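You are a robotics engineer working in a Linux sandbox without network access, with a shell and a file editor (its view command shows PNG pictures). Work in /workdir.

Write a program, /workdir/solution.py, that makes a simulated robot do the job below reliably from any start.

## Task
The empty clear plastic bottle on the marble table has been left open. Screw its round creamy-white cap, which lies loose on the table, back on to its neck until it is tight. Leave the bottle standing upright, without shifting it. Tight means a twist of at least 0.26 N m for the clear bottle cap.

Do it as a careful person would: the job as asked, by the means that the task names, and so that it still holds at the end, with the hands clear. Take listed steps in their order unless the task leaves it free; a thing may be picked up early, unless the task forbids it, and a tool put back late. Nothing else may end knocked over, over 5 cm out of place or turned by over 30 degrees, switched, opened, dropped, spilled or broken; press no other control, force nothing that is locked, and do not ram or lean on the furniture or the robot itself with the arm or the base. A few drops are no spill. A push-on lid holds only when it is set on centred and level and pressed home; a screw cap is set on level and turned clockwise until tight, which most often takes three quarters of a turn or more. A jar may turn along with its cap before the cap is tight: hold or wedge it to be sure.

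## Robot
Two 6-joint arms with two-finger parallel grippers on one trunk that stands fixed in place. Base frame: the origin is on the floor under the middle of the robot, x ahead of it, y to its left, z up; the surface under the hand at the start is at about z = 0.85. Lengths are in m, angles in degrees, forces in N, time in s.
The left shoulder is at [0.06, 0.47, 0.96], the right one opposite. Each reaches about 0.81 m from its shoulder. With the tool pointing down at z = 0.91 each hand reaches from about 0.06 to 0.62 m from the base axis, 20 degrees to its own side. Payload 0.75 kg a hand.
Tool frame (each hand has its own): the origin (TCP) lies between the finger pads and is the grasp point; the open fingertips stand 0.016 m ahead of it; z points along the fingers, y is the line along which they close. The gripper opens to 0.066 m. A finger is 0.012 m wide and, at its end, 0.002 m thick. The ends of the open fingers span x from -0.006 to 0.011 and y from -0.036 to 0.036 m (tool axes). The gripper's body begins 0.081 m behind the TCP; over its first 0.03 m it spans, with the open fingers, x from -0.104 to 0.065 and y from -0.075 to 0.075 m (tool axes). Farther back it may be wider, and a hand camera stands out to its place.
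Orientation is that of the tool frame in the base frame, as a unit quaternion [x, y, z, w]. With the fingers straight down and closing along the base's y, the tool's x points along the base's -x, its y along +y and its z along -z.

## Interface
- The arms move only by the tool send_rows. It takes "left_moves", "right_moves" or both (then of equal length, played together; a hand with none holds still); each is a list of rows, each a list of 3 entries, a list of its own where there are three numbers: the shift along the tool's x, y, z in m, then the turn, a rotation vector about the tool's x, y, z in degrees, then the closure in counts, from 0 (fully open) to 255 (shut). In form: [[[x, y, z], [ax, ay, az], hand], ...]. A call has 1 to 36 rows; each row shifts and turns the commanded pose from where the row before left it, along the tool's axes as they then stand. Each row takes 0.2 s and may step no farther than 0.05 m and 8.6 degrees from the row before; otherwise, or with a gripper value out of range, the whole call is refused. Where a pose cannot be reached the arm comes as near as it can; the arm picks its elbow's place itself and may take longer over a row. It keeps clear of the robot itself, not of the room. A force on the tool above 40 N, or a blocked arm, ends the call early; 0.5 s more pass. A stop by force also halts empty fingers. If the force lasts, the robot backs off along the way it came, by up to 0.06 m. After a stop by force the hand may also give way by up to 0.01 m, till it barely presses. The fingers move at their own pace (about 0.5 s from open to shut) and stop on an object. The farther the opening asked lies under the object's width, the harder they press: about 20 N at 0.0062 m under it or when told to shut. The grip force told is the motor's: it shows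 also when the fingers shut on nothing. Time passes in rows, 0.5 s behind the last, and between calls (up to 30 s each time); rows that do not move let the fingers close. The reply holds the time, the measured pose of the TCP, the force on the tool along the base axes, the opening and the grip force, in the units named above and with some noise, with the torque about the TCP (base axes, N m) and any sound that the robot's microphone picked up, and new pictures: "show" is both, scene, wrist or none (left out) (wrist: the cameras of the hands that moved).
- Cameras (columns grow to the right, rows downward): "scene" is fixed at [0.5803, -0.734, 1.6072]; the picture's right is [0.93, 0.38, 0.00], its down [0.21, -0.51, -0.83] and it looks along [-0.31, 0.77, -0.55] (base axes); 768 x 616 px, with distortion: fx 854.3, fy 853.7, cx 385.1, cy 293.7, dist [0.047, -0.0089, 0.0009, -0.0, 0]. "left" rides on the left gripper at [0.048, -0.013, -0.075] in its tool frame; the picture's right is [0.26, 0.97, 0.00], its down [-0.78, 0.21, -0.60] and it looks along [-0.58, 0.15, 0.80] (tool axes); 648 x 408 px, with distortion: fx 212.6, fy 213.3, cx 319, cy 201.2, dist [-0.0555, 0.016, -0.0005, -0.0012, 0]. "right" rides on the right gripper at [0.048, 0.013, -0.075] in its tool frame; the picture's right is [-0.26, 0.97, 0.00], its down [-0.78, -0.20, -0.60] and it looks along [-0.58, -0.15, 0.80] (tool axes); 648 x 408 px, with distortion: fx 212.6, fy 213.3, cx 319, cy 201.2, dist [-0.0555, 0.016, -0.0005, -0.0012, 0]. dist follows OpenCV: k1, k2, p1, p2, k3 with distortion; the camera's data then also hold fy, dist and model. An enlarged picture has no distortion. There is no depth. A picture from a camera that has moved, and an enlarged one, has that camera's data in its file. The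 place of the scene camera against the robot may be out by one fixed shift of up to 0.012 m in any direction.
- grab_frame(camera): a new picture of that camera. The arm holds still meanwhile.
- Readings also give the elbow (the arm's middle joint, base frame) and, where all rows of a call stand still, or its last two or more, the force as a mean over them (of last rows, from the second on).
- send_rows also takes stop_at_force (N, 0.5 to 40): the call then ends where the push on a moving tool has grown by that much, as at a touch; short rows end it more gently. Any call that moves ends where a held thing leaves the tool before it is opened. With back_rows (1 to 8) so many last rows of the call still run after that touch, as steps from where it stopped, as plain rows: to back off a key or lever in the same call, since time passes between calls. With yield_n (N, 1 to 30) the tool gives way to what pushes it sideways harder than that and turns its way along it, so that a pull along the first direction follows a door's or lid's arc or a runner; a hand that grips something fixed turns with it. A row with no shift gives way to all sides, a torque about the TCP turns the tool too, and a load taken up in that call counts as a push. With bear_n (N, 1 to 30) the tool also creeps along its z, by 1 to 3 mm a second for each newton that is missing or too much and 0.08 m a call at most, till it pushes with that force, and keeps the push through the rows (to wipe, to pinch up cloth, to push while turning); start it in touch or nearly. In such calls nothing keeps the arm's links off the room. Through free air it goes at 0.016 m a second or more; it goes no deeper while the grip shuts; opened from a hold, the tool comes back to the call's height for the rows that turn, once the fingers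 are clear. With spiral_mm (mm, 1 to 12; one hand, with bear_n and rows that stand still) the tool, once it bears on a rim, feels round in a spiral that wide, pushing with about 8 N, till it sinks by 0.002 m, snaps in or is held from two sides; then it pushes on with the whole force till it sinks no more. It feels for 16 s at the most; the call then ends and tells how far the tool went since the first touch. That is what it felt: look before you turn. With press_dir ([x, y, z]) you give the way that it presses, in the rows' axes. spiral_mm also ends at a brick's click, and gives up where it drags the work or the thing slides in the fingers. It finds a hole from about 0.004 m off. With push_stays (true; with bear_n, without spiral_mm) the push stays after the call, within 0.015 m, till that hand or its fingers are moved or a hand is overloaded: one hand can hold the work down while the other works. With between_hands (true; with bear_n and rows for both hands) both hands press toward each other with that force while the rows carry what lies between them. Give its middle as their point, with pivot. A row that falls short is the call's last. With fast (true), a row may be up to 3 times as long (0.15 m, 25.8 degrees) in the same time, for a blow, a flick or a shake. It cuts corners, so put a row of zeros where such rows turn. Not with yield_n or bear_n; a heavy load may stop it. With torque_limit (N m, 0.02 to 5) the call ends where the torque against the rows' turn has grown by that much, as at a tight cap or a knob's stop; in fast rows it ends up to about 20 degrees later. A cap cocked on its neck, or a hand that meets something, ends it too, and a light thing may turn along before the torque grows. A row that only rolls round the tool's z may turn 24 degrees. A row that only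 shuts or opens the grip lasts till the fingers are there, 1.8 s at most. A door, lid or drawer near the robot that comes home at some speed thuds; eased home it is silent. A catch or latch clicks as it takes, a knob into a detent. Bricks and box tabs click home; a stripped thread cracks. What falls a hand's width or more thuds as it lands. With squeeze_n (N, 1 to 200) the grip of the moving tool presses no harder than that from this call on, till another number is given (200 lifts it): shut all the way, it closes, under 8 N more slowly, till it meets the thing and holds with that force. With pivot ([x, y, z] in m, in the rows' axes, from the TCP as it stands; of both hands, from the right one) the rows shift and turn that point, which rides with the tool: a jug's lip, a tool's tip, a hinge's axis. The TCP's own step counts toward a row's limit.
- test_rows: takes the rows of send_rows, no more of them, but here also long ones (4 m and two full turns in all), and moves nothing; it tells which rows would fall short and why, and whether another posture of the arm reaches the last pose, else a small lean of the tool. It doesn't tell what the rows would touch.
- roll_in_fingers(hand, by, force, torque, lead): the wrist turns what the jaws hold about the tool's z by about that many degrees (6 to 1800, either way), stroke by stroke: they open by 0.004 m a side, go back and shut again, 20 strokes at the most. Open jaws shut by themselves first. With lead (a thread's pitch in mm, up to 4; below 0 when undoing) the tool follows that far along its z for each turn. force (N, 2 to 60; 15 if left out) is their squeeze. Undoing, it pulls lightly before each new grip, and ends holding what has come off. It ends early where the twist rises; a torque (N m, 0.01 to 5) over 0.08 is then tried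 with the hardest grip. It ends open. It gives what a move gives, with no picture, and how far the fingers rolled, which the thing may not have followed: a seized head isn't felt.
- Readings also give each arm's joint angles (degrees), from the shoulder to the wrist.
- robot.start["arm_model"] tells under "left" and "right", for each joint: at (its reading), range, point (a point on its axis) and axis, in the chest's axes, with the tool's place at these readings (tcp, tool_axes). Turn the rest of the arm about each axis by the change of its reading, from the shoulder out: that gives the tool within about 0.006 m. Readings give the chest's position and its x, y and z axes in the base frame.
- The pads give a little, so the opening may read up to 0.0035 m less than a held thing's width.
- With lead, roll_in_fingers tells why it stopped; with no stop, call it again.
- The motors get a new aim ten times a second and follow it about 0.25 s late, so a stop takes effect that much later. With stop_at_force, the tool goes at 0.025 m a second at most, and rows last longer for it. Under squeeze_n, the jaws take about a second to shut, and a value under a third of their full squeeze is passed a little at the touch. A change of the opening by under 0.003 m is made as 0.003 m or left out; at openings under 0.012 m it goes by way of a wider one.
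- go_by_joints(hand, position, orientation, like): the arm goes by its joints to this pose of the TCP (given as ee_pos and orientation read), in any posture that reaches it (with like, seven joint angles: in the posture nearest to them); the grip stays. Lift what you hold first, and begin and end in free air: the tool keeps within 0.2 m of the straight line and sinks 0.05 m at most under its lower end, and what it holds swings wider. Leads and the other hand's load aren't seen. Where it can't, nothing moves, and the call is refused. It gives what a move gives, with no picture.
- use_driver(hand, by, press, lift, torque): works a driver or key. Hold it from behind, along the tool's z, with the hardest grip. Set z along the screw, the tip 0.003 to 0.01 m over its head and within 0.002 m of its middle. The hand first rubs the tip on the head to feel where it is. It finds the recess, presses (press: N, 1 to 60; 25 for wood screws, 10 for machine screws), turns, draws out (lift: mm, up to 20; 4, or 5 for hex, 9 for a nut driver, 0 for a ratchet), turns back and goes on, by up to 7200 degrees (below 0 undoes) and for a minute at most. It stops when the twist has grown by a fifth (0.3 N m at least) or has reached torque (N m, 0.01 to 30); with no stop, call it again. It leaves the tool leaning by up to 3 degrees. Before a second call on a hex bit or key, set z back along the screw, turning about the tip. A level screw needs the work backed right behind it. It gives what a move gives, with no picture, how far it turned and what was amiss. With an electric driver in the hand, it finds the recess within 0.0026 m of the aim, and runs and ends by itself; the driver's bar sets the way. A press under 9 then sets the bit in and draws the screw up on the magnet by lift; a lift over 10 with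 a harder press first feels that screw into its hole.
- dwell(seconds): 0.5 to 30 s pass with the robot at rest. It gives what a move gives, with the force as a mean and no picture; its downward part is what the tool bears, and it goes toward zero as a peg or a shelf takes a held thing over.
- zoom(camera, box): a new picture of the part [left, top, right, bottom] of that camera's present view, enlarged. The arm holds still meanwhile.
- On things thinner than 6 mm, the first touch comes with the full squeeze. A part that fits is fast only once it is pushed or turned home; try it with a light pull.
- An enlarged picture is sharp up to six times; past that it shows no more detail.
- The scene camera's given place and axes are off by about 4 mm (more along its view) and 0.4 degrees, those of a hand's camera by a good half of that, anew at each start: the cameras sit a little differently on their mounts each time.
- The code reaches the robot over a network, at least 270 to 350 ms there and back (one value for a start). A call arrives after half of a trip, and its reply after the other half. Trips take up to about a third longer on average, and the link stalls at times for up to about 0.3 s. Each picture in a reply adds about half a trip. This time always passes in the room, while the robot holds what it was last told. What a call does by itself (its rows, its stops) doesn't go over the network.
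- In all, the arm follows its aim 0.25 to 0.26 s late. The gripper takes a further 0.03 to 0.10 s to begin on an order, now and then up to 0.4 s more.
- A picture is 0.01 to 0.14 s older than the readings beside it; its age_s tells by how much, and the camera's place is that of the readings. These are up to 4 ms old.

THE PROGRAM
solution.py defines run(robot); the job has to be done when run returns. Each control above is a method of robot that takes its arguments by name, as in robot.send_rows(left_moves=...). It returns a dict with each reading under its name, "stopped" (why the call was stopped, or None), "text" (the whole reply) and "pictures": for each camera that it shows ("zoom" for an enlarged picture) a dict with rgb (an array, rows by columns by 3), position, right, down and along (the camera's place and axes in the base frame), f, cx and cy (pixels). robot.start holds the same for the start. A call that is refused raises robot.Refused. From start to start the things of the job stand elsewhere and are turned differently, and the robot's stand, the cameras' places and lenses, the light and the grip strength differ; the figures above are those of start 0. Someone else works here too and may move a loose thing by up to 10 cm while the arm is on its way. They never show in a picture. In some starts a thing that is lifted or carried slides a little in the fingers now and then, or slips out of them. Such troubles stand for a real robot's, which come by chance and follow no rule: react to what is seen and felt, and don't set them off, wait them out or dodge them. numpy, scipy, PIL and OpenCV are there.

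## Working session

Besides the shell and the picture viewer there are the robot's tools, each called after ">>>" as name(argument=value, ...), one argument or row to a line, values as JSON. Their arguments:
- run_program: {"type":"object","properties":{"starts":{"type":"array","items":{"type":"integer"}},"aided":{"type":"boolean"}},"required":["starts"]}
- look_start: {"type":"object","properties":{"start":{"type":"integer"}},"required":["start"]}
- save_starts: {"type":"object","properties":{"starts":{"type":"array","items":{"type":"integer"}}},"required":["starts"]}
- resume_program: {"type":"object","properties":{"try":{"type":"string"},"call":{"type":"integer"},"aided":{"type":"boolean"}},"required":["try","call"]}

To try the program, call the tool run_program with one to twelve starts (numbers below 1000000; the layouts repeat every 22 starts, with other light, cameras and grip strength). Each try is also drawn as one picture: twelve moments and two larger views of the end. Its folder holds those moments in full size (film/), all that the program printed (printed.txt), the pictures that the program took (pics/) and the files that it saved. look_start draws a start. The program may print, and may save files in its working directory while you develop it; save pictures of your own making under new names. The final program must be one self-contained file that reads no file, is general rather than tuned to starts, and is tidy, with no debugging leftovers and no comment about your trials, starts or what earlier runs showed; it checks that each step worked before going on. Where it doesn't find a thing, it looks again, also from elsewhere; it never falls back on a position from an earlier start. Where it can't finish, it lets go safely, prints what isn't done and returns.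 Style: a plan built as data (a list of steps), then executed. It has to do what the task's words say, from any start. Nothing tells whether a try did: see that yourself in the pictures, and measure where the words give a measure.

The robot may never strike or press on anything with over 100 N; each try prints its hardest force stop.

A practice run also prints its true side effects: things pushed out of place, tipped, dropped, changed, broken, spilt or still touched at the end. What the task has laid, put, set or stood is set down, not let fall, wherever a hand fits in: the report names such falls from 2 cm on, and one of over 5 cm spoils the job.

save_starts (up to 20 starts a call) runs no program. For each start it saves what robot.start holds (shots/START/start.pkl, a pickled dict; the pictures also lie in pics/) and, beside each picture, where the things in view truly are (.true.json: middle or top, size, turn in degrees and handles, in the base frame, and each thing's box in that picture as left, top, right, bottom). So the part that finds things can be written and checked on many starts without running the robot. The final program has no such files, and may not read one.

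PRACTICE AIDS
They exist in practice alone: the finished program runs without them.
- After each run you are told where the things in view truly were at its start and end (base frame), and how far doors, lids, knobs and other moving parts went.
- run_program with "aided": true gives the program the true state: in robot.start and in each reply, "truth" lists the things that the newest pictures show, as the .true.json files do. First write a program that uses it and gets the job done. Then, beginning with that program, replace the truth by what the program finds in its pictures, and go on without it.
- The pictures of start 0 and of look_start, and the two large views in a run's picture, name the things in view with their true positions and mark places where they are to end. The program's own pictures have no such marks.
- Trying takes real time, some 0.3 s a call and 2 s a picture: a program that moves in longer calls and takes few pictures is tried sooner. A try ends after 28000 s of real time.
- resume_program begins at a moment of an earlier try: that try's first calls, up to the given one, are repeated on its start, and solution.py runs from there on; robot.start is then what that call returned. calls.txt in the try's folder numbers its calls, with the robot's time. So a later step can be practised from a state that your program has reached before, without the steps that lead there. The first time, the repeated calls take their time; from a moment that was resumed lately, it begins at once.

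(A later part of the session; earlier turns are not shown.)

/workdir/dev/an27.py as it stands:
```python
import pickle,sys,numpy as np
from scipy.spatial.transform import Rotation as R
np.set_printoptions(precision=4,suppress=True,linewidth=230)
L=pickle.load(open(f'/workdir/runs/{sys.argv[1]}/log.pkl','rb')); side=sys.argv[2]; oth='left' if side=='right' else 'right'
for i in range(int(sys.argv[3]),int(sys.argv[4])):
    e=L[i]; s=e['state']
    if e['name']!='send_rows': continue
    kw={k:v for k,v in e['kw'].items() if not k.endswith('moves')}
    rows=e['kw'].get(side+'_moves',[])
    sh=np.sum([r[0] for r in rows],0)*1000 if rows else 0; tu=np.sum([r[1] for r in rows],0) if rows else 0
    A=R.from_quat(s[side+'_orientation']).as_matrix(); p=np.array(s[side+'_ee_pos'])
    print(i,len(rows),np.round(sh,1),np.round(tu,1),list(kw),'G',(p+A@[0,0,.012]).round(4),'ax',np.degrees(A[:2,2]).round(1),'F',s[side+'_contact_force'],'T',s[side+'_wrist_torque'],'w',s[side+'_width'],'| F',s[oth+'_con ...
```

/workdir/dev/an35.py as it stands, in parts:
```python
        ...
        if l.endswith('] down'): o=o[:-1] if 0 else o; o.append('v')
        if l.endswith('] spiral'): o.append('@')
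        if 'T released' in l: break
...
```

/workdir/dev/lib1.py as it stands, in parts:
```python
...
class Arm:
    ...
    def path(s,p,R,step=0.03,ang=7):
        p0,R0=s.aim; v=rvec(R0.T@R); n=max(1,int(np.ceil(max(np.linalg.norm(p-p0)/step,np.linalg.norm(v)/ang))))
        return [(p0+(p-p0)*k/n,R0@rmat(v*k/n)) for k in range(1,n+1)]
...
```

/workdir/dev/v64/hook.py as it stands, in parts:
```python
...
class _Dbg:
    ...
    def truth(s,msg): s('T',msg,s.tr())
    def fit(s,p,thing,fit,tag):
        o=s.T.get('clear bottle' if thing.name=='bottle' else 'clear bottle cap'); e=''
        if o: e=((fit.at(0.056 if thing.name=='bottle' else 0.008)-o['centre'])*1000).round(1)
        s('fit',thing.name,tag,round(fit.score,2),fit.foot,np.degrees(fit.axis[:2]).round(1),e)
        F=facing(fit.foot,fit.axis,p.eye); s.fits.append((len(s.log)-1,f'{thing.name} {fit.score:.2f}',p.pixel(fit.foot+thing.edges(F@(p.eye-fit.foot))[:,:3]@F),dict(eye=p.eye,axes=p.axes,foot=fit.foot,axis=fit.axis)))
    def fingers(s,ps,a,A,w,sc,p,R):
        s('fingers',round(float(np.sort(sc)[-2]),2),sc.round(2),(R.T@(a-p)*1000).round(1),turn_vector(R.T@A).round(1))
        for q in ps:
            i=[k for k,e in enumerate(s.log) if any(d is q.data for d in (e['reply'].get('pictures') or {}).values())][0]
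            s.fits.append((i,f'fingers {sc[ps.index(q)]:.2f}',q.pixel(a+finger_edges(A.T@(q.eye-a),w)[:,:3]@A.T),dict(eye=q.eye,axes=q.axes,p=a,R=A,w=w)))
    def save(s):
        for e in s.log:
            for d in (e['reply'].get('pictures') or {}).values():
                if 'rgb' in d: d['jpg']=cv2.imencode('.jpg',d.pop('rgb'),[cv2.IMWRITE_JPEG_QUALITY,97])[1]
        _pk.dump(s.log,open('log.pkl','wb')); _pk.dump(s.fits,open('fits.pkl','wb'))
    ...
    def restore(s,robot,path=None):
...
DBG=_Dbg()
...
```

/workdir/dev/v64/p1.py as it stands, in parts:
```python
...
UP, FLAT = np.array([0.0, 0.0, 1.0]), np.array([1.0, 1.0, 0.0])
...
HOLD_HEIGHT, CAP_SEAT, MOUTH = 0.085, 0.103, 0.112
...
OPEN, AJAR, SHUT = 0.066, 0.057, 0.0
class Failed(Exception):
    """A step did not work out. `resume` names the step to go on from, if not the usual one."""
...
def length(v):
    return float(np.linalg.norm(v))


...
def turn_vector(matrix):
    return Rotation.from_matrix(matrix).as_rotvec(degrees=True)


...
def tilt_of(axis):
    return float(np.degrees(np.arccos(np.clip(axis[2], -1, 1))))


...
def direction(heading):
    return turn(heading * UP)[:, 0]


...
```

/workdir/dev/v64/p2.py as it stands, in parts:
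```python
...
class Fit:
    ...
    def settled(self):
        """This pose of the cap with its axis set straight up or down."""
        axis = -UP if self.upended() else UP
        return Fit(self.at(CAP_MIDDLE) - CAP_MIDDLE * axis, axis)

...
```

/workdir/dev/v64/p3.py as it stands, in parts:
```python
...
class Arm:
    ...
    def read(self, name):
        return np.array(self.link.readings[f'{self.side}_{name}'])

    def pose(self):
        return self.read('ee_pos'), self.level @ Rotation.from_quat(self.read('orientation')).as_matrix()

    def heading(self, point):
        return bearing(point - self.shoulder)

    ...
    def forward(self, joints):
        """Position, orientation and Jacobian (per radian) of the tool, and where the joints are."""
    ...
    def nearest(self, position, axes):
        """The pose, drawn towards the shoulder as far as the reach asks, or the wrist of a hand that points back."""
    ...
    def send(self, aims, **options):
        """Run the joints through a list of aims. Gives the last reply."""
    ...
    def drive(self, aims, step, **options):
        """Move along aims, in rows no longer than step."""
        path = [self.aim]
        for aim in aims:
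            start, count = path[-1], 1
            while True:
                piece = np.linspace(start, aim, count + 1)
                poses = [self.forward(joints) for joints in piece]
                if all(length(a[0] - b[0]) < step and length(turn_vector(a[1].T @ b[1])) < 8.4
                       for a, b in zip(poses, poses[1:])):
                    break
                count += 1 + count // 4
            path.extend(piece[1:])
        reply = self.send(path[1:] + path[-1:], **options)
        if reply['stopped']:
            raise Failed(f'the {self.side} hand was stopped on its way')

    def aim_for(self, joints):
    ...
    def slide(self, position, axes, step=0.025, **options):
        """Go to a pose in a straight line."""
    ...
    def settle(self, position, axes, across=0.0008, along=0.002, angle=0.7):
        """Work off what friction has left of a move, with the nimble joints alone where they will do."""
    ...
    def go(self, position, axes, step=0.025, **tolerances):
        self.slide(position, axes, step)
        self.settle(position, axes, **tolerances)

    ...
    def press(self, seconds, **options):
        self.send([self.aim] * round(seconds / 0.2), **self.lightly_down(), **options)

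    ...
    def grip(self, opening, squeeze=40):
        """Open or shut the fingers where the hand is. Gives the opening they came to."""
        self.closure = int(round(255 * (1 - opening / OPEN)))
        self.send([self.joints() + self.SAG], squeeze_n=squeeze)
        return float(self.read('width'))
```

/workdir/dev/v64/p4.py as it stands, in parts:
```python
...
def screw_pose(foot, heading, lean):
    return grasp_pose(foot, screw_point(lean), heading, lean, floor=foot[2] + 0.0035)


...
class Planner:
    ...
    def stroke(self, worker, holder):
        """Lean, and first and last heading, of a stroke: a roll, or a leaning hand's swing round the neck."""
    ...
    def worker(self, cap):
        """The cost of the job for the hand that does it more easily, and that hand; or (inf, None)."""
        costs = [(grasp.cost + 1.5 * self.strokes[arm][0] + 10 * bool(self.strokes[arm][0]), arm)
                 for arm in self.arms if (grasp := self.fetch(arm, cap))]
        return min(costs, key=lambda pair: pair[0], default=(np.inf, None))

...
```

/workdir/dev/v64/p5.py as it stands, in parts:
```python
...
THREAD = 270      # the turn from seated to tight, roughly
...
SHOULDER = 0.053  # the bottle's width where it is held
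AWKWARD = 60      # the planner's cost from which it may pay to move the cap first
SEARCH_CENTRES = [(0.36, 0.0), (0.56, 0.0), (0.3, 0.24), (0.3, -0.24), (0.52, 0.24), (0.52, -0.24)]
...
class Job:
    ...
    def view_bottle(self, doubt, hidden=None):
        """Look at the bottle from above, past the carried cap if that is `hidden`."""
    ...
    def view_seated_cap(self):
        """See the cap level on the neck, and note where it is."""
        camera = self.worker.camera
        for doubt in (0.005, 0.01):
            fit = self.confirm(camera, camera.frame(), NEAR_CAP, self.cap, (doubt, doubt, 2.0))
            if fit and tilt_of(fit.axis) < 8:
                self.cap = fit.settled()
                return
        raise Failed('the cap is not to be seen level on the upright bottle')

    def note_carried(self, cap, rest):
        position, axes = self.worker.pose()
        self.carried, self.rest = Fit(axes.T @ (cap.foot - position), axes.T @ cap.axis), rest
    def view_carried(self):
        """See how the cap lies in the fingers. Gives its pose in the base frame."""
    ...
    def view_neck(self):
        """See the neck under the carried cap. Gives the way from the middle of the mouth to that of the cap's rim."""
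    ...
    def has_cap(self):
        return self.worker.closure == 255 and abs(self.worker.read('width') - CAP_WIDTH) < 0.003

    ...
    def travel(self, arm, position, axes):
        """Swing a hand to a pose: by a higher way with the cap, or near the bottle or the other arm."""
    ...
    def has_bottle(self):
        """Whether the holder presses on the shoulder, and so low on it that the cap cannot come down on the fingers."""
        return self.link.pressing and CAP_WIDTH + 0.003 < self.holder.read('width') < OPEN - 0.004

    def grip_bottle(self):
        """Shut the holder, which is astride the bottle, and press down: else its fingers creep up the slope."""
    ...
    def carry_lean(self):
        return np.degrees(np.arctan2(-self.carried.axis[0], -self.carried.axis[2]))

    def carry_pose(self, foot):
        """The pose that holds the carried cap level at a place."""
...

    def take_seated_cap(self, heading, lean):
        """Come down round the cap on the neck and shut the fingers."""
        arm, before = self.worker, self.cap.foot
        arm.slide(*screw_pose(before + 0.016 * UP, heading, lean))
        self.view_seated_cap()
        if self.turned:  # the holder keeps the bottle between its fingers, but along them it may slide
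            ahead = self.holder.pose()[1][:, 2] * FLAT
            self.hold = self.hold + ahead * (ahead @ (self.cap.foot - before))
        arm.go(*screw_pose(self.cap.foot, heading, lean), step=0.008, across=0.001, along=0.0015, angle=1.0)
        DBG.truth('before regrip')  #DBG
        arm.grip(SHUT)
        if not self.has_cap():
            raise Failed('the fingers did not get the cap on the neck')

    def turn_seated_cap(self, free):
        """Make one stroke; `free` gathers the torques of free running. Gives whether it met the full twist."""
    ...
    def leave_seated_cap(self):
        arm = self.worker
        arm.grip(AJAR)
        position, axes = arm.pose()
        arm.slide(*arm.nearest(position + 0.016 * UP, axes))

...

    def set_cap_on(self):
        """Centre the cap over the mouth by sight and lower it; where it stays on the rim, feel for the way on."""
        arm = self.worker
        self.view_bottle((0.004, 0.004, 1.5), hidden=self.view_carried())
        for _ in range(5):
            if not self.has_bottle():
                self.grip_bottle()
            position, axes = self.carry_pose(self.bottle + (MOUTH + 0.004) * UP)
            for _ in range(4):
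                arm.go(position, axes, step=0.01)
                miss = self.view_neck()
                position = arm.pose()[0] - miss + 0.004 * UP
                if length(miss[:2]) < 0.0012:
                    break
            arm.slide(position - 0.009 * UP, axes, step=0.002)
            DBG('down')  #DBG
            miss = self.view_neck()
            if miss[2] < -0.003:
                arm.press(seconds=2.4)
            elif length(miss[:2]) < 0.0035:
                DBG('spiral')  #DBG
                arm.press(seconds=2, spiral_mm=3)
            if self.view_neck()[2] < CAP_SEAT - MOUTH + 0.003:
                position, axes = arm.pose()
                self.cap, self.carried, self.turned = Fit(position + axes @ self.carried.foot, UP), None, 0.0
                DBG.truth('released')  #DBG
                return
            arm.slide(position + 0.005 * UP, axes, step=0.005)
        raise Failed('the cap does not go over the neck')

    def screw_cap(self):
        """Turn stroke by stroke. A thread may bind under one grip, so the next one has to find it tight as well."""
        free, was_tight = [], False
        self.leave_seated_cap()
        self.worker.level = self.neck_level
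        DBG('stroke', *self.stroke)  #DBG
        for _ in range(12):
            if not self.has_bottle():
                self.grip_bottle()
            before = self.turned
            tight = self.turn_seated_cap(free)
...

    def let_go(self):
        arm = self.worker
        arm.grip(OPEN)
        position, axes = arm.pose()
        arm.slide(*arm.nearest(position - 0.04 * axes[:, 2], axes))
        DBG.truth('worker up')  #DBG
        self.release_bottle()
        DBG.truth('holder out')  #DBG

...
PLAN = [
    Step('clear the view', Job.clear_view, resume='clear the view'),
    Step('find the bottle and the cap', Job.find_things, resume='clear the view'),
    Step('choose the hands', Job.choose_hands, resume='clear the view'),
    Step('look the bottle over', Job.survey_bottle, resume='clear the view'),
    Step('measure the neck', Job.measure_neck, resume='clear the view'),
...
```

```bash
cd /workdir; for f in $(grep -l 'out of reach' runs/0[3-6]*/log.txt); do echo $f $(grep -c 'out of reach' $f); grep -B1 -m2 'out of reach' $f | cut -c1-230; done
```

```text
runs/033_start4/log.txt 2
[66] T on top tle[0.403, 0.053, 0.906] y82.0 t0 cap[0.471, 0.058, 0.858] y-90.0 t0
[67]   # send_rows None ['left hand out of reach, approached as far as the arm can: row 16 (row 16: joint 6 at its end (1 is at the shoulder); short by 0.005 m and 0.0 degrees)']
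[67] T drawn tle[0.403, 0.053, 0.906] y82.0 t0 cap[0.47, 0.098, 0.858] y-90.0 t1
[68]   # send_rows None ['left hand out of reach, approached as far as the arm can: row 1 (row 1: joint 6 at its end (1 is at the shoulder); short by 0.007 m and 1.0 degrees)']
runs/036_start2/log.txt 1
[23] settle left [ 0.6 -0.2 -0.6] [ 0.  -0.3 -0. ] [ 0.1 -0.1  0.1 -6.8 -0.4  6.4]
[24]   # send_rows None ["left hand out of reach, approached as far as the arm can: row 6 (row 6: the arm can't take that pose from this posture; short by 0.0 m and 0.0 degrees)"]
runs/048_start3/log.txt 1
[289] stroke 8 116.48750852003216 66.48750852003216
[290]   # send_rows None ["right hand out of reach, approached as far as the arm can: row 7 (row 7: the arm would meet the robot's body; short by 0.024 m and 0.0 degrees)"]
runs/056_start16/log.txt 3
[211] T turned 101 torque 0.39 twist 0.19 holder 0.01 w0.0554 tle[0.414, -0.045, 0.906] y113.0 t0 cap[0.414, -0.045, 0.959] y-148.0 t0
[212]   # send_rows None ['left hand out of reach, approached as far as the arm can: row 1 (row 1: the arm is stretched; short by 0.0 m and 3.0 degrees)']
--
[262] T turned 246 torque 0.31 twist 0.16 holder -0.03 w0.055 tle[0.414, -0.045, 0.906] y113.0 t0 cap[0.414, -0.045, 0.958] y70.0 t0
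[263]   # send_rows None ["left hand out of reach, approached as far as the arm can: row 1 (row 1: the arm can't take that pose from this posture; short by 0.0 m and 3.0 degrees)"]
runs/059_start122/log.txt 13
[75] travel right 0 [0.1   0.088 0.1  ]
[77]   # send_rows None ['right hand out of reach, approached as far as the arm can: row 8 (row 8: joint 6 at its end (1 is at the shoulder); short by 0.01 m and 1.0 degrees)']
--
[194] travel right 0 [0.1   0.088 0.1  ]
[196]   # send_rows None ['right hand out of reach, approached as far as the arm can: row 6 (row 6: joint 6 at its end (1 is at the shoulder); short by 0.01 m and 1.0 degrees)']
runs/065_start145/log.txt 1078
[211] T pressed 0.054 [0.3444 0.0299 0.9266] [-2.9 -3.  11.3] 
[212]   # send_rows None ["left hand out of reach, approached as far as the arm can: row 1 (row 1: the arm can't take that pose from this posture; short by 0.001 m and 4.0 degrees)"]
[214] fit cap left 0.45 [0.3385 0.0491 0.9585] [-1.4  3.1] 
[215]   # send_rows None ['left hand out of reach, approached as far as the arm can: row 21 (row 21: joint 4 at its end (1 is at the shoulder); short by 0.0 m and 8.0 degrees)']
```

```bash
cd /workdir; python - <<'E'
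import re
p=open('src/p5.py').read()
old=p[p.index('    def set_cap_on(self):'):p.index('    def let_go(self):')]
new='''    def set_cap_on(self):
        """Lower the cap over the mouth and press it on; where it stays on the rim, feel for the way on."""
        arm = self.worker
        self.view_bottle((0.004, 0.004, 1.5), hidden=self.view_carried())
        for _ in range(5):
            if self.carry_lean() > STEEPEST:
                raise Failed('the cap has tipped in the fingers')
            if not self.has_bottle():
                self.grip_bottle()
            position, axes = self.hover_cap()
            miss = self.lower_cap(position, axes)
            if miss[2] < -0.003:
                arm.press(seconds=2.4)
            elif length(miss[:2]) < 0.0025:
                DBG('spiral')  #DBG
                arm.press(seconds=2, spiral_mm=3)
            if self.view_neck()[2] < CAP_SEAT - MOUTH + 0.003:
                position, axes = arm.pose()
                self.cap, self.carried, self.turned = Fit(position + axes @ self.carried.foot, UP), None, 0.0
                DBG.truth('released')  #DBG
                return
            arm.slide(position + 0.005 * UP, axes, step=0.005)
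        raise Failed('the cap does not go over the neck')

    def screw_cap(self):
        """Turn stroke by stroke. A thread may bind under one grip, so the next one has to find it tight as well."""
        arm, (lean, first, _), free, was_tight = self.worker, self.stroke, [], False
        self.leave_seated_cap()
        arm.level = self.neck_level
        DBG('stroke', *self.stroke)  #DBG
        self.travel(arm, *arm.nearest(*screw_pose(self.cap.foot + 0.035 * UP, first, lean)))
        self.view_seated_cap()
        for _ in range(12):
            if not self.has_bottle():
                self.grip_bottle()
            before = self.turned
            tight = self.turn_seated_cap(free)
            if tight and was_tight and self.turned - before < 20:
                if self.turned < THREAD - 50:
                    raise Failed('the cap jams before it is home')
                return
            was_tight = tight
        raise Failed('the cap does not get tight')

'''
p=p.replace(old,new)
p=p.replace('''    def take_seated_cap(self, heading, lean):
        """Come down round the cap on the neck and shut the fingers."""
        arm, before = self.worker, self.cap.foot
        arm.slide(*screw_pose(before + 0.016 * UP, heading, lean))
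        self.view_seated_cap()
        if self.turned:  # the holder keeps the bottle between its fingers, but along them it may slide
            ahead = self.holder.pose()[1][:, 2] * FLAT
            self.hold = self.hold + ahead * (ahead @ (self.cap.foot - before))
''','''    def hover_cap(self):
        """Centre the carried cap just over the mouth, by sight. Gives the pose for that."""
        arm = self.worker
        position, axes = self.carry_pose(self.bottle + (MOUTH + 0.004) * UP)
        for _ in range(4):
            arm.go(position, axes, step=0.01)
            miss = self.view_neck()
            position = arm.pose()[0] - miss + 0.004 * UP
            if length(miss[:2]) < 0.0012:
                break
        return position, axes

    def lower_cap(self, position, axes):
        """Lower the hovering cap, and centre it anew if it strays on to the rim: pressed there, it would tip."""
        arm = self.worker
        arm.slide(position - 0.009 * UP, axes, step=0.002)
        DBG('down')  #DBG
        miss = self.view_neck()
        for _ in range(2):
            if miss[2] > -0.003 and length(miss[:2]) > 0.0015:
                DBG('recentre')  #DBG
                arm.settle(arm.pose()[0] - miss * FLAT, arm.pose()[1], along=0.003, angle=1.5)
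                miss = self.view_neck()
        return miss

    def take_seated_cap(self, heading, lean):
        """Come down round the cap on the neck and shut the fingers."""
        arm = self.worker
        arm.slide(*screw_pose(self.cap.foot + 0.016 * UP, heading, lean))
        self.view_seated_cap()
''')
p=p.replace('''            if fit and tilt_of(fit.axis) < 8:
                self.cap = fit.settled()
                return
''','''            if fit and tilt_of(fit.axis) < 8:
                before, self.cap = self.cap, fit.settled()
                if self.turned:  # the holder keeps the bottle between its fingers, but along them it may slide
                    ahead = self.holder.pose()[1][:, 2] * FLAT
                    self.hold = self.hold + ahead * (ahead @ (self.cap.foot - before.foot))
                return
''')
p=p.replace('''AWKWARD = 60 ''','''STEEPEST = 41     # the lean up to which the hand follows a cap that tips in its fingers
AWKWARD = 60 ''')
open('src/p5.py','w').write(p)
p=open('src/p3.py').read()
p=p.replace('''        reply = self.send(path[1:] + path[-1:], **options)
        if reply['stopped']:
            raise Failed(f'the {self.side} hand was stopped on its way')
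''','''        stopped = self.send(path[1:] + path[-1:], **options)['stopped']
        (position, axes), (to, new) = self.pose(), self.forward(path[-1])[:2]
        if stopped or length(to - position) > 0.04 or length(turn_vector(axes.T @ new)) > 10:
            raise Failed(f'the {self.side} hand was stopped on its way')
''')
open('src/p3.py','w').write(p)
E
sed -i "s/        if l.endswith('\] spiral'): o.append('@')/        if l.endswith('] spiral'): o.append('@')\n        if l.endswith('] recentre'): o.append('c')/" dev/sm.py dev/an35.py; sed -i "s/'v@'/'v@c'/g" dev/an35.py; dev/mk x1; cat src/x7.py; cat src/x9.py
```

```text
1686 solution.py
def _truth(name):
    return np.array(DBG.T[name]['centre'])
def loop(job,i=0,stop=99):
    names=[s.name for s in PLAN]; n=0
    while i<min(len(PLAN),stop):
        st=PLAN[i]; DBG('==',st.name,job.link.readings['time_s'])
        try:
            st.action(job); DBG.keep(job,f'k{i}'); i+=1
        except Failed as e:
            DBG('FAILED',e); DBG.truth(''); print('FAILED',st.name,':',e); n+=1
            if n>4: break
            i=names.index(e.resume or st.resume)
def run(robot):
    job=Job(robot)
    try: loop(job,0,3)
    finally: DBG.save()
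def run(robot):
    job=DBG.restore(robot)
    try:
        arm=job.worker; job.leave_seated_cap(); job.release_bottle(); job.park(job.holder); DBG.truth('free')
        tw=arm.twist
        def twist(angle,pivot,**o):
            o['bear_n']=25 if angle<=4 else 10
            r=tw(angle,pivot,**o); DBG('force',arm.read('contact_force'),arm.pose()[0]); return r
        arm.twist=twist
        global THREAD
        job.turned=0
        ap=job.take_seated_cap
        n=[0]
        def take(*a):
            n[0]+=1
            if n[0]>2: raise Failed('enough')
            ap(*a)
        job.take_seated_cap=take
        try: job.screw_cap()
        except Failed as e: print(e)
        DBG.truth('end')
    finally: DBG.save()
```

```bash
cd /workdir; cat > src/x11.py <<'E'
def loop(job,i=0,stop=99):
    names=[s.name for s in PLAN]; n=0
    while i<min(len(PLAN),stop):
        st=PLAN[i]; DBG('==',st.name,job.link.readings['time_s'])
        try:
            st.action(job); i+=1
        except Failed as e:
            DBG('FAILED',e); DBG.truth(''); print('FAILED',st.name,':',e); n+=1
            if n>4: break
            i=names.index(e.resume or st.resume)
def run(robot):
    job=DBG.restore(robot)
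    job.link.pressing=job.holder.closure>0 and job.holder.read('contact_force')[2]>7
    try: loop(job,9 if job.carried else 10)
    finally: DBG.save()
E
dev/mk x11; sed -n '96,99p;198,202p' runs/065_start145/calls.txt | cut -c1-150
```

```text
1697 solution.py
96 124.8 s send_rows
97 125.8 s send_rows
98 126.1 s grab_frame
99 126.5 s zoom
198 236.6 s zoom
199 237.2 s grab_frame
200 237.6 s zoom
201 239.6 s send_rows
202 241.1 s send_rows
```

>>> resume_program(
  try="065_start145",
  call=96,
  aided=true,
)

```text
start 145: the program ran to its end; ended at 266 s after 102 calls; force stops 0; side effects: none; picture: runs/066_start145/film.png
truly, at the start (base frame, m): clear bottle middle [0.336, 0.031, 0.906], turned -7.0 degrees; clear bottle cap middle [0.52, 0.01, 0.858], turned -90.0 degrees; scale tare button middle [0.594, 0.065, 0.869], slid to -0.0 (shut 0.0, open 0.002); clean paper cup middle [0.6, 0.3, 0.892], turned -80.0 degrees; steel plate middle [0.633, -0.203, 0.864], turned -90.0 degrees
truly, at the end (base frame, m): clear bottle middle [0.336, 0.033, 0.906], turned -8.0 degrees; clear bottle cap middle [0.336, 0.033, 0.957], turned -12.0 degrees; clean paper cup middle [0.6, 0.3, 0.892], turned -80.0 degrees; short stirring stick middle [0.6, -0.369, 0.896], turned -3.0 degrees; clean paper cup middle [0.59, 0.395, 0.892], turned -125.0 degrees; mint-stained paper cup middle [0.595, -0.366, 0.892], turned -90.0 degrees
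truly, parts that move: scale tare button slides from 0 (shut) to 2 (open) mm: -0 at the start, -0 to -0 on the way, -0 at the end
/workdir/runs/065_start145/k8.pkl 1.3999999999999968
```

>>> resume_program(
  try="065_start145",
  call=199,
  aided=true,
)

```text
start 145: the program ran to its end; ended at 349 s after 70 calls; force stops 0; side effects: none; picture: runs/067_start145/film.png
truly, at the start (base frame, m): clear bottle middle [0.336, 0.031, 0.906], turned -7.0 degrees; clear bottle cap middle [0.52, 0.01, 0.858], turned -90.0 degrees; scale tare button middle [0.594, 0.065, 0.869], slid to -0.0 (shut 0.0, open 0.002); clean paper cup middle [0.6, 0.3, 0.892], turned -80.0 degrees; steel plate middle [0.633, -0.203, 0.864], turned -90.0 degrees
truly, at the end (base frame, m): clear bottle middle [0.343, 0.045, 0.906], turned -12.0 degrees; clear bottle cap middle [0.343, 0.045, 0.957], turned -19.0 degrees; clean paper cup middle [0.6, 0.3, 0.892], turned -80.0 degrees; short stirring stick middle [0.6, -0.369, 0.896], turned -3.0 degrees; mint-stained paper cup middle [0.595, -0.366, 0.892], turned -90.0 degrees; clean paper cup middle [0.59, 0.395, 0.892], turned -125.0 degrees
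truly, parts that move: scale tare button slides from 0 (shut) to 2 (open) mm: -0 at the start, -0 to -0 on the way, -0 at the end
/workdir/runs/065_start145/k9.pkl 1.4999999999999716
```

```bash
cd /workdir; python dev/sm.py 066; python dev/sm.py 067; python dev/an35.py 066 066;  grep -v 'fit \|carried' runs/066_start145/log.txt | sed -n '1,/stroke/p' | cut -c1-200;  grep -v 'settle\|carried' runs/067_start145/log.txt | sed -n '1,16p' | cut -c1-200
```

```text
067_start145 lean0 ^0.19 w57 P53 sh5 open sh5 w0.0525 turned 272 tw [0.34, 0.36, 0.51]
066_145 z3 (-0.1,-0.0,4|23)v(-0.2,-0.8,-4|22)(0.4,0.0,-9|23) 
[97] == set the cap on the neck 124.8
[102] settle left [ 0.9  1.5 -1.8] [-0.1  0.1 -0. ]
[103] settle left [-1.7  0.7 -3.4] [-0.2 -0.5 -0.1]
[104] settle left [-0.7  0.  -1.7] [ 0.  -0.4  0.1]
[105] settle left [ 1.4 -0.  -1.3] [-0.   0.2  0.1]
[106] settle left [-0.5 -0.4 -1.3] [ 0.2 -0.4  0.1]
[107] settle left [-0.2 -0.4 -1.2] [ 0.1 -0.2  0.1]
[111] T miss [-1.1 -0.8  3.1] piv -23  tle[0.335, 0.035, 0.906] y-7.0 t0 cap[0.333, 0.034, 0.973] y-105.0 t2
[112] settle left [-1.7  1.  -2.7] [-0.3 -0.3 -0.3]
[113] settle left [-1.1  0.2 -1.9] [-0.1 -0.1 -0. ]
[114] settle left [ 1.7 -0.8  1.5] [0.2 0.2 0.2]
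[115] settle left [1.1 0.8 1.6] [-0.3  0.  -0.1]
[116] settle left [-0.4  0.3  1.7] [-0.2 -0.5 -0.1]
[117] settle left [-0.3 -1.7  0.7] [ 0.6 -0.2  0.1]
[118] settle left [1.5 1.1 0.5] [-0.2  0.2 -0.1]
[119] settle left [-0.4 -0.1  0.2] [ 0.2 -0.2  0.3]
[123] T miss [-0.1  0.1  4.2] piv -23  tle[0.335, 0.035, 0.906] y-7.0 t0 cap[0.334, 0.036, 0.973] y-105.0 t2
[124] down
[128] T miss [-0.8 -0.3 -3.6] piv -22  tle[0.335, 0.035, 0.906] y-7.0 t0 cap[0.333, 0.036, 0.966] y-105.0 t2
[133] T miss [ 0.2 -0.3 -9. ] piv -23  tle[0.335, 0.035, 0.906] y-7.0 t0 cap[0.336, 0.034, 0.96] y-104.0 t0
[133] T released tle[0.335, 0.035, 0.906] y-7.0 t0 cap[0.336, 0.034, 0.96] y-104.0 t0
[133] == screw the cap tight 157.7
[135] stroke 0 106.34377026098596 -53.656229739014044
[200] == screw the cap tight 237.2
[202] stroke 0 106.34377026098596 -53.656229739014044
[202] travel left 0.19 [0.058 0.031 0.045]
[207] fit cap left 0.65 [0.3413 0.0331 0.9565] [0.2 0.5] [-1.7 -6.9  4.5]
[208] T holder open [0.3519 0.0328 0.9309] 0.0659 tle[0.343, 0.04, 0.906] y-9.0 t0 cap[0.343, 0.04, 0.96] y-112.0 t0
[210] T before grip tle[0.343, 0.04, 0.906] y-9.0 t0 cap[0.343, 0.04, 0.96] y-112.0 t0
[211] T light grip 0.0566 tle[0.341, 0.041, 0.906] y-10.0 t0 cap[0.341, 0.041, 0.96] y-113.0 t0
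[213] T pressed 0.0533 [0.3455 0.032  0.9273] [ -7.6 -11.7  15.9] tle[0.341, 0.044, 0.906] y-10.0 t0 cap[0.341, 0.044, 0.96] y-113.0 t0
[216] fit cap left 0.7 [0.3387 0.037  0.9563] [-0.6  0.1] [-2.4 -7.   4.3]
[218] T before regrip tle[0.341, 0.044, 0.906] y-10.0 t0 cap[0.342, 0.044, 0.96] y-113.0 t0
[220] T turned 23 torque 0.11 twist 0.00 holder -0.11 w0.0533 tle[0.342, 0.045, 0.906] y-10.0 t0 cap[0.342, 0.045, 0.96] y-136.0 t0
[221] T turned 47 torque 0.07 twist -0.02 holder -0.11 w0.0533 tle[0.342, 0.045, 0.906] y-10.0 t0 cap[0.342, 0.045, 0.96] y-160.0 t0
[222] T turned 72 torque 0.05 twist -0.02 holder 0.05 w0.0533 tle[0.342, 0.045, 0.906] y-10.0 t0 cap[0.342, 0.045, 0.959] y176.0 t0
[223] T turned 95 torque 0.06 twist -0.01 holder 0.02 w0.0533 tle[0.342, 0.045, 0.906] y-10.0 t0 cap[0.342, 0.045, 0.959] y152.0 t0
[224] T turned 120 torque 0.09 twist 0.02 holder -0.12 w0.0533 tle[0.342, 0.045, 0.906] y-10.0 t0 cap[0.342, 0.045, 0.959] y128.0 t0
[225] T turned 144 torque 0.07 twist -0.00 holder -0.12 w0.0533 tle[0.342, 0.045, 0.906] y-10.0 t0 cap[0.343, 0.045, 0.959] y104.0 t0Traceback (most recent call last):
  File "/workdir/dev/sm.py", line 37, in <module>
    if t and y0 is not None: o.append(f'true {(y0-t[4]+t[1])%360:.0f} z{t[3][2]} t{t[2]} sh{np.linalg.norm(t[0]-b0)*1000:.0f}')
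                                                                                                           ~~~~^~~
TypeError: unsupported operand type(s) for -: 'float' and 'NoneType'
```

```bash
cd /workdir; cat > src/x12.py <<'E'
def run(robot):
    job=DBG.restore(robot); job.link.pressing=True; arm=job.worker
    try:
        job.view_bottle((0.004, 0.004, 1.5), hidden=job.view_carried())
        h=arm.heading(job.bottle)
        for ang,r in ((0,.003),(180,.003),(90,.003),(0,.004),(-90,.003),(0,.002),(180,.002),(45,.004)):
            if job.carry_lean()>STEEPEST: DBG('steep'); break
            if not job.has_bottle(): job.grip_bottle()
            position,axes=job.hover_cap()
            miss=job.lower_cap(position+r*direction(h+ang),axes)
            if miss[2]<-0.003: arm.press(seconds=2.4)
            elif length(miss[:2])<0.0025: DBG('spiral'); arm.press(seconds=2,spiral_mm=3)
            job.view_neck(); DBG.truth('RESULT')
            arm.slide(position+0.005*UP,axes,step=0.004)
    except Failed as e: print(e)
    finally: DBG.save()
E
dev/mk x12; grep -h 'KEEP k8' runs/065_start147/log.txt runs/064_start134/log.txt runs/064_start136/log.txt
```

```text
1698 solution.py
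[88] KEEP k8
[109] KEEP k8
[96] KEEP k8
```

>>> resume_program(
  try="065_start145",
  call=97,
  aided=true,
)

```text
start 145: the program ran to its end; ended at 182 s after 42 calls; force stops 1, the hardest at 40 N; side effects: clear bottle is still touched; clear bottle/cap is still touched; picture: runs/068_start145/film.png
truly, at the start (base frame, m): clear bottle middle [0.336, 0.031, 0.906], turned -7.0 degrees; clear bottle cap middle [0.52, 0.01, 0.858], turned -90.0 degrees; scale tare button middle [0.594, 0.065, 0.869], slid to -0.0 (shut 0.0, open 0.002); clean paper cup middle [0.6, 0.3, 0.892], turned -80.0 degrees; steel plate middle [0.633, -0.203, 0.864], turned -90.0 degrees
truly, at the end (base frame, m): clear bottle middle [0.335, 0.036, 0.909], turned -7.0 degrees; clear bottle cap middle [0.335, 0.036, 0.963], turned -111.0 degrees; scale tare button middle [0.594, 0.065, 0.869], slid to -0.0 (shut 0.0, open 0.002); scale middle [0.68, 0.12, 0.859], turned -90.0 degrees; clean paper cup middle [0.6, 0.3, 0.892], turned -80.0 degrees; steel plate middle [0.633, -0.203, 0.864], turned -90.0 degrees; steel plate middle [0.633, -0.202, 0.86], turned -90.0 degrees; clean paper cup middle [0.59, 0.395, 0.892], turned -125.0 degrees
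truly, parts that move: scale tare button slides from 0 (shut) to 2 (open) mm: -0 at the start, -0 to -0 on the way, -0 at the end
/workdir/runs/065_start145/k8.pkl 0.0
the left hand was stopped on its way
```

```bash
cd /workdir; grep -v 'fit \|carried' runs/068_start145/log.txt | sed -n '/down/,$p' | cut -c1-200
```

```text
[114] down
[118] T miss [ 2.5 -4.6  0.9] piv -22  tle[0.335, 0.035, 0.906] y-7.0 t0 cap[0.336, 0.031, 0.971] y-105.0 t3
[118] recentre
[118] settle left [ 4.8  0.2 -2.1] [0. 0. 0.]
[119] settle left [-0.4  0.7 -3.4] [-0.1 -0.4  0.4]
[120] settle left [-2.3  0.5 -4.2] [-0.  -0.4 -0.3]
[121] settle left [-1.7 -0.4 -1.7] [ 0.3 -0.4  0.1]
[122] settle left [ 0.3  1.  -0.9] [-0.1  0.2 -0.3]
[123] settle left [ 0.4  0.6 -0.8] [-0.   0.2  0.1]
[127] T miss [-0.5 -1.1  1.2] piv -25  tle[0.335, 0.035, 0.906] y-7.0 t0 cap[0.334, 0.035, 0.971] y-105.0 t2
[127] spiral
[128]   # send_rows None ['the left tool went since the first touch: [-0.0008, 0.0, -0.001]']
[132] T miss [ 0.1 -0.1 -8.7] piv -29  tle[0.334, 0.036, 0.906] y-7.0 t0 cap[0.334, 0.036, 0.96] y-110.0 t0
[132] T RESULT tle[0.334, 0.036, 0.906] y-7.0 t0 cap[0.334, 0.036, 0.96] y-110.0 t0
[134] settle left [-8.7  1.  -9.7] [-0.2 -2.   0.3]
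[135] settle left [-8.7  1.  -9.5] [-0.1 -2.   0.6]
[136] settle left [-7.1  0.7 -8.9] [ 0.1 -1.6 -0.2]
[137] settle left [-6.6  0.4 -8.8] [ 0.2 -1.4 -0.4]
[138] settle left [-4.7 -0.8 -8. ] [-0.1 -0.9 -0.2]
[139]   # send_rows stopped in row 2 (left hand): the force on the tool passed its limit at 40 N (the readings are from after the stop); the commanded pose is now the measured one []
```

```bash
cd /workdir; cat > dev/an36.py <<'E'
import glob,re,sys,numpy as np
R=[]
for d in sorted(glob.glob('runs/0*')):
    if not ('040'<=d[5:8]): continue
    try: T=open(d+'/log.txt').read().split('\n')
    except: continue
    for l in T:
        if ' fit cap ' in l: ax=np.array(re.findall(r'\[([^\]]*)\]',l)[2].split(),float)
        if 'T miss' in l and 'tle[' in l:
            m=np.array(l.split('miss [')[1].split(']')[0].split(),float)
            z=float(l.split('cap[')[1].split(']')[0].split(',')[2]); zb=float(l.split('tle[')[1].split(']')[0].split(',')[2]); t=int(l.split(' t')[-1])
            R.append((round((z-zb+.906-.970)*1000),m[2],t,round(np.hypot(*ax)),d[5:]))
for z in sorted({r[0] for r in R}):
    if z<2: print(z,sorted((r[1],r[2],r[3]) if r[2]>4 else r[1] for r in R if r[0]==z and r[2]<=4),[(r[1],r[2],r[3],r[4]) for r in R if r[0]==z and r[2]>4])
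E
python dev/an36.py | sed 's/np.float64//g; s/[()]//g'; grep -v 'settle' runs/065_start147/log.txt | sed -n '/] down/,/stroke/p' | cut -c1-150 | grep -v 'fit cap'; python dev/an27.py 065_start147 left 105 175 | cut -c1-210 | head -40
```

```text
-10 [-10.2, -10.1, -10.0, -9.6, -9.5, -9.5, -9.5, -9.4, -9.4, -9.3, -9.1, -9.0, -9.0, -8.9, -8.7, -8.7, -8.7, -8.7, -8.6, -8.6, -8.5, -8.5, -8.5, -8.5, -8.4, -8.4, -8.3, -8.1, -8.0, -8.0, -8.0, -7.3, -7.0, -6.7, -6.6, -6.2, -6.2, -6.0] []
-9 [] [-7.9, 5, 5, '063_start130']
-8 [-6.6, -6.5, -6.5, -5.0] [-7.4, 9, 9, '048_start5']
-7 [-6.0, -5.9, -5.7, -5.7, -5.6, -4.7] [-5.4, 12, 13, '048_start6']
-6 [-5.8, -5.6, -5.5, -5.3, -4.4, -4.1, -3.8] []
-5 [-5.6, -4.6, -4.5, -4.5, -3.6, -2.9] []
-4 [-4.3, -4.2, -3.6, -3.3, -2.7, -2.6, -2.5, -1.7, -1.0, 2.1] []
-3 [-1.5, -1.3, -1.1, 2.2] [-2.9, 6, 7, '063_start130']
-2 [] [-1.6, 5, 6, '057_start118']
-1 [-3.1, -0.9, -0.4, 0.8, 2.0, 2.3] []
0 [-0.6, 0.2, 0.2, 0.7] []
1 [0.5, 0.9, 1.2, 1.5, 2.0, 2.7] []
[99] down
[101] carried [ 0.0035 -0.0003  0.0026] [-20.0196   1.441 ]
[103] fit bottle neck 0.4 [ 0.3081 -0.0385  0.8495] [0.3 0.2] 
[103] T miss [-0.5 -0.7 -0.4] piv -20  
[103] spiral
[104]   # send_rows None ['the right tool went since the first touch: [0.0005, 0.0004, -0.0014]']
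[106] carried [ 0.0032 -0.0006  0.0019] [-23.5661  -0.4596]
[108] fit bottle neck 0.37 [ 0.3104 -0.0387  0.8478] [0.1 1. ] 
[108] T miss [-0.7 -0.6 -5.5] piv -24  
[113] carried [ 0.0029 -0.0005  0.0023] [-20.8721  -0.6864]
[115] fit bottle neck 0.43 [ 0.3074 -0.0409  0.8524] [1.4 1.7] 
[115] T miss [ 1.1  2.3 -1.2] piv -21  
[121] carried [ 0.003  -0.0007  0.0012] [-21.3336  -0.2831]
[123] fit bottle neck 0.38 [ 0.3071 -0.0405  0.8522] [0.6 0.7] 
[123] T miss [1.2 0.4 5.1] piv -21  
[129] carried [ 0.0034 -0.0005  0.0018] [-21.2788  -0.213 ]
[131] fit bottle neck 0.39 [ 0.3081 -0.0391  0.8488] [0.5 0.1] 
[131] T miss [-1.1 -0.5  6.3] piv -21  
[135] carried [ 0.0029 -0.0005  0.0018] [-21.0853  -0.1495]
[137] fit bottle neck 0.41 [ 0.3071 -0.0404  0.8523] [0.6 0.5] 
[137] T miss [ 1.5  0.9 -0.5] piv -21  
[138] down
[140] carried [ 0.0033 -0.0004  0.0017] [-21.2822  -0.3147]
[142] fit bottle neck 0.4 [ 0.3075 -0.0407  0.8519] [0.4 0.7] 
[142] T miss [ 0.9  1.4 -2.6] piv -21  
[142] spiral
[143]   # send_rows None ['the right tool went since the first touch: [-0.002, -0.0009, -0.0014]']
[145] carried [ 0.0024 -0.0002  0.0021] [-28.2322  -0.5079]
[147] fit bottle neck 0.39 [ 0.3085 -0.0408  0.8483] [-0.   1.2] 
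[147] T miss [-0.5  0.1 -6.5] piv -28  
[147] T released 
[147] KEEP k9
[147] == screw the cap tight 201.4
[149] stroke 0 55.457666161683484 -104.54233383831652
109 0 0 0 [] G [ 0.3038 -0.0507  0.936 ] ax [ 23.4 -52.3] F [-3.6, 2.5, 14.7] T [-0.04, 0.0, 0.08] w 0.0525 | F [-2.7, -11.5, -7.5] 0.02
110 0 0 0 [] G [ 0.3047 -0.0505  0.936 ] ax [ 23.6 -52.2] F [-1.6, 4.0, 14.5] T [0.11, 0.14, -0.04] w 0.0525 | F [10.2, 13.8, -1.1] 0.01
111 0 0 0 [] G [ 0.3078 -0.0491  0.9368] ax [ 24. -52.] F [-2.3, 6.2, 15.3] T [-0.01, 0.13, 0.09] w 0.0521 | F [5.0, 4.7, 3.0] -0.01
116 0 0 0 [] G [ 0.3069 -0.0492  0.9363] ax [ 23.7 -52.2] F [-1.6, 3.1, 14.9] T [-0.35, -0.22, 0.04] w 0.0521 | F [-0.1, -2.3, -8.8] 0.03
117 0 0 0 [] G [ 0.3069 -0.0493  0.9362] ax [ 23.7 -52.2] F [-0.6, 2.9, 15.5] T [-0.13, -0.13, 0.0] w 0.0521 | F [5.9, 13.3, -2.1] 0.0
118 0 0 0 [] G [ 0.3068 -0.0494  0.9362] ax [ 23.7 -52.2] F [-0.6, 3.2, 15.7] T [-0.01, -0.1, 0.04] w 0.0519 | F [-5.1, -7.3, -6.6] 0.07
119 0 0 0 [] G [ 0.3068 -0.0495  0.9362] ax [ 23.7 -52.2] F [-0.9, 3.4, 15.5] T [0.0, -0.11, 0.03] w 0.0519 | F [-1.7, -3.6, -3.1] 0.06
124 0 0 0 [] G [ 0.3067 -0.0496  0.9362] ax [ 23.7 -52.2] F [-0.2, 2.7, 15.7] T [0.05, -0.11, 0.01] w 0.0519 | F [9.4, 16.7, 1.5] 0.01
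125 0 0 0 [] G [ 0.3067 -0.0497  0.9362] ax [ 23.7 -52.2] F [-0.6, 2.3, 15.1] T [0.05, -0.07, 0.06] w 0.0519 | F [9.1, 16.9, 2.7] 0.07
126 0 0 0 [] G [ 0.3067 -0.0497  0.9362] ax [ 23.7 -52.2] F [0.2, 1.2, 15.1] T [0.03, -0.07, 0.05] w 0.0519 | F [0.9, 1.5, -0.9] 0.0
127 0 0 0 [] G [ 0.3069 -0.0499  0.9362] ax [ 23.7 -52.2] F [-0.8, 1.2, 14.4] T [0.06, -0.09, 0.06] w 0.0519 | F [-0.8, 0.2, -3.7] -0.04
132 0 0 0 [] G [ 0.3068 -0.05    0.9363] ax [ 23.7 -52.2] F [0.5, 0.8, 14.5] T [0.08, -0.03, 0.06] w 0.0519 | F [-7.4, -15.4, -3.4] 0.02
133 0 0 0 [] G [ 0.3067 -0.05    0.9363] ax [ 23.6 -52.2] F [0.1, 1.3, 15.0] T [0.07, -0.05, 0.01] w 0.0519 | F [-6.0, -10.0, -1.2] -0.02
138 0 0 0 [] G [ 0.3067 -0.05    0.9363] ax [ 23.6 -52.2] F [0.3, 0.7, 15.7] T [0.09, 0.04, 0.05] w 0.0519 | F [6.6, 10.5, -0.5] 0.02
143 0 0 0 ['bear_n', 'press_dir', 'spiral_mm'] G [ 0.3055 -0.0505  0.9362] ax [ 23.4 -52.3] F [-1.6, 4.0, 16.5] T [0.45, 0.16, -0.04] w 0.0517 | F [0.6, -10.3, 17.3] 0.03
148 0 0 0 ['squeeze_n'] G [ 0.3059 -0.0502  0.9363] ax [ 23.5 -52.2] F [0.4, 2.4, 14.2] T [-0.19, -0.13, 0.0] w 0.0517 | F [2.3, 2.7, 2.9] -0.01
149 0 0 0 [] G [ 0.3056 -0.0504  0.9364] ax [ 23.5 -52.2] F [-1.9, 2.7, 15.8] T [0.01, -0.08, 0.0] w 0.0517 | F [-5.8, -11.1, -5.9] 0.0
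150 0 0 0 [] G [ 0.3057 -0.0504  0.9363] ax [ 23.5 -52.2] F [-0.6, 0.7, 15.3] T [-0.04, -0.08, -0.03] w 0.0517 | F [-13.1, -21.0, -6.9] 0.03
153 0 0 0 [] G [ 0.3057 -0.0504  0.9363] ax [ 23.5 -52.2] F [-0.2, 1.0, 14.2] T [-0.01, -0.1, -0.03] w 0.0517 | F [12.5, 19.9, 4.7] 0.02
154 0 0 0 [] G [ 0.3058 -0.0505  0.9363] ax [ 23.5 -52.2] F [-1.7, 1.8, 15.5] T [-0.01, -0.07, 0.02] w 0.0517 | F [12.6, 22.0, 4.6] 0.03
155 0 0 0 ['squeeze_n'] G [ 0.3057 -0.0505  0.9364] ax [ 23.6 -52.2] F [-1.4, 0.0, 15.5] T [0.02, -0.04, 0.0] w 0.0517 | F [4.4, 9.7, 1.6] -0.01
156 0 0 0 ['pivot', 'bear_n', 'press_dir', 'torque_limit'] G [ 0.3061 -0.05    0.9364] ax [ 23.6 -52.2] F [-0.3, 1.9, 15.4] T [0.12, -0.04, -0.09] w 0.0517 | F [7.7, 10.1, 11.4] 0.03
157 0 0 0 ['pivot', 'bear_n', 'press_dir', 'torque_limit'] G [ 0.3066 -0.0498  0.9364] ax [ 23.6 -52.2] F [-0.5, 1.7, 15.1] T [-0.02, -0.06, -0.19] w 0.0517 | F [6.5, 10.5, 18.0] 0.12
158 0 0 0 ['pivot', 'bear_n', 'press_dir', 'torque_limit'] G [ 0.3069 -0.0501  0.9365] ax [ 23.7 -52.2] F [0.3, 2.1, 16.1] T [0.14, -0.07, -0.14] w 0.0517 | F [7.1, 9.6, 20.7] 0.11
159 0 0 0 ['pivot', 'bear_n', 'press_dir', 'torque_limit'] G [ 0.3069 -0.05    0.9365] ax [ 23.6 -52.2] F [-0.6, 3.0, 14.7] T [0.06, -0.13, -0.17] w 0.0517 | F [6.5, 10.0, 21.3] 0.07
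160 0 0 0 ['pivot', 'bear_n', 'press_dir', 'torque_limit'] G [ 0.3072 -0.0498  0.9365] ax [ 23.7 -52.2] F [-0.5, 3.2, 15.4] T [0.01, -0.14, -0.15] w 0.0517 | F [4.9, 5.9, 22.6] 0.12
161 0 0 0 ['pivot', 'bear_n', 'press_dir', 'torque_limit'] G [ 0.3076 -0.0495  0.9364] ax [ 23.7 -52.2] F [-0.7, 4.7, 15.6] T [0.07, -0.08, -0.11] w 0.0517 | F [5.9, 7.5, 24.3] 0.03
162 0 0 0 ['pivot', 'bear_n', 'press_dir', 'torque_limit'] G [ 0.3079 -0.0493  0.9364] ax [ 23.8 -52.1] F [0.3, 1.4, 14.8] T [0.07, -0.02, -0.15] w 0.0515 | F [1.5, 0.4, 15.7] 0.09
163 0 0 0 ['squeeze_n'] G [ 0.3078 -0.0494  0.9366] ax [ 23.7 -52.2] F [1.4, 0.6, 13.9] T [-0.02, -0.06, -0.05] w 0.0515 | F [6.1, 10.4, 5.1] 0.0
164 0 0 0 [] G [ 0.3078 -0.0494  0.9366] ax [ 23.9 -52.1] F [1.4, 0.4, 14.2] T [0.0, -0.05, -0.04] w 0.0515 | F [-10.3, -19.9, -7.7] -0.01
165 0 0 0 [] G [ 0.3077 -0.0494  0.9366] ax [ 23.9 -52.1] F [1.0, 0.1, 13.5] T [0.05, -0.01, 0.0] w 0.0515 | F [-5.2, -9.5, -1.9] -0.01
168 0 0 0 [] G [ 0.3077 -0.0494  0.9366] ax [ 23.9 -52.1] F [0.6, 1.4, 13.3] T [0.0, -0.02, -0.03] w 0.0515 | F [12.3, 23.4, 4.1] -0.06
169 0 0 0 [] G [ 0.3077 -0.0495  0.9366] ax [ 23.9 -52.1] F [1.1, 0.7, 13.7] T [0.01, -0.02, -0.03] w 0.0515 | F [-1.2, -2.1, -8.8] -0.05
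170 0 0 0 ['squeeze_n'] G [ 0.3077 -0.0495  0.9366] ax [ 23.9 -52.1] F [0.4, 0.7, 14.8] T [-0.02, -0.04, -0.06] w 0.0515 | F [3.0, 7.5, 1.5] -0.02
171 0 0 0 ['pivot', 'bear_n', 'press_dir', 'torque_limit'] G [ 0.3085 -0.049   0.9364] ax [ 23.9 -52. ] F [-0.2, 0.9, 13.2] T [-0.06, -0.04, -0.18] w 0.0515 | F [8.5, 14.6, 13.5] 0.09
172 0 0 0 ['pivot', 'bear_n', 'press_dir', 'torque_limit'] G [ 0.3085 -0.0491  0.9365] ax [ 23.9 -52.1] F [0.6, 1.3, 14.4] T [-0.2, -0.14, -0.14] w 0.0515 | F [2.8, 5.1, 9.1] 0.06
173 0 0 0 ['pivot', 'bear_n', 'press_dir', 'torque_limit'] G [ 0.3088 -0.0489  0.9364] ax [ 23.9 -52.1] F [0.1, 0.5, 13.8] T [0.13, -0.01, -0.07] w 0.0515 | F [0.6, 0.8, 9.4] 0.12
174 0 0 0 ['pivot', 'bear_n', 'press_dir'] G [ 0.3089 -0.0488  0.9364] ax [ 24. -52.] F [0.5, 1.8, 14.7] T [0.16, -0.07, -0.16] w 0.0514 | F [7.0, 12.5, 18.6] 0.09
```

```bash
cd /workdir; python - <<'E'
p=open('src/p5.py').read()
old=p[p.index('    def set_cap_on(self):'):p.index('    def screw_cap(self):')]
new='''    def set_cap_on(self):
        """Whatever goes wrong on the way, the cap may be on the neck by then: held fast, or slipped on to it."""
        try:
            self.seat_cap()
        except Failed:
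            if self.has_cap() and not self.cap_stays_on():
                raise
        self.cap, self.carried, self.turned = Fit(self.bottle + CAP_SEAT * UP, UP), None, 0.0
        DBG.truth('released')  #DBG
        if not self.has_cap():
            self.leave_seated_cap()
            self.view_seated_cap()

'''
p=p.replace(old,new)
p=p.replace('''    def take_seated_cap(self, heading, lean):
''','''    def cap_stays_on(self):
        """Pull lightly: a seated cap holds fast, and is pressed back; any other comes off."""
        arm, (position, axes) = self.worker, self.worker.pose()
        with suppress(Failed):
            arm.slide(*arm.nearest(position + 0.016 * UP, axes), step=0.005)
        stays = arm.pose()[0][2] - position[2] < 0.008
        DBG.truth(f'pulled {(arm.pose()[0][2] - position[2]) * 1000:.1f} {arm.read("contact_force")}')  #DBG
        if stays:
            arm.press(seconds=2.4)
        return stays

    def seat_cap(self):
        """Lower the cap over the mouth and press it on; where it stays on the rim, feel for the way on."""
        self.view_bottle((0.004, 0.004, 1.5), hidden=self.view_carried())
        for _ in range(5):
            if self.carry_lean() > STEEPEST:
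                raise Failed('the cap has tipped in the fingers')
            if not self.has_bottle():
                self.grip_bottle()
            miss = self.lower_cap(*self.hover_cap())
            if miss[2] < -0.003:
                self.worker.press(seconds=2.4)
            elif length(miss[:2]) < 0.0025:
                DBG('spiral')  #DBG
                self.worker.press(seconds=2, spiral_mm=3)
            if self.view_neck()[2] < CAP_SEAT - MOUTH + 0.003 or self.cap_stays_on():
                return
        raise Failed('the cap does not go over the neck')

    def take_seated_cap(self, heading, lean):
''')
open('src/p5.py','w').write(p)
E
cat > src/x13.py <<'E'
exec(open('/workdir/src/x11.py').read().split('def run')[0])
def run(robot):
    job=DBG.restore(robot); job.link.pressing=True
    mode=open('/workdir/dev/mode').read().strip()
    vn,hv=job.view_neck,job.hover_cap
    if mode=='doubt':     # a seated cap is never believed
        def view():
            m=vn(); m[2]=max(m[2],-0.0055); return m
        job.view_neck=view
        def hover():
            p,a=hv(); return p+0.003*direction(job.worker.heading(job.bottle)),a
        job.hover_cap=hover
    if mode=='slip':
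        def hover():
            p,a=hv(); job.worker.grip(0.05); job.worker.grip(SHUT); DBG.truth('slipped'); job.hover_cap=hv; return p,a
        job.hover_cap=hover
    try: loop(job,9)
    finally: DBG.save()
E
echo doubt > dev/mode; dev/mk x13
```

```text
1718 solution.py
```

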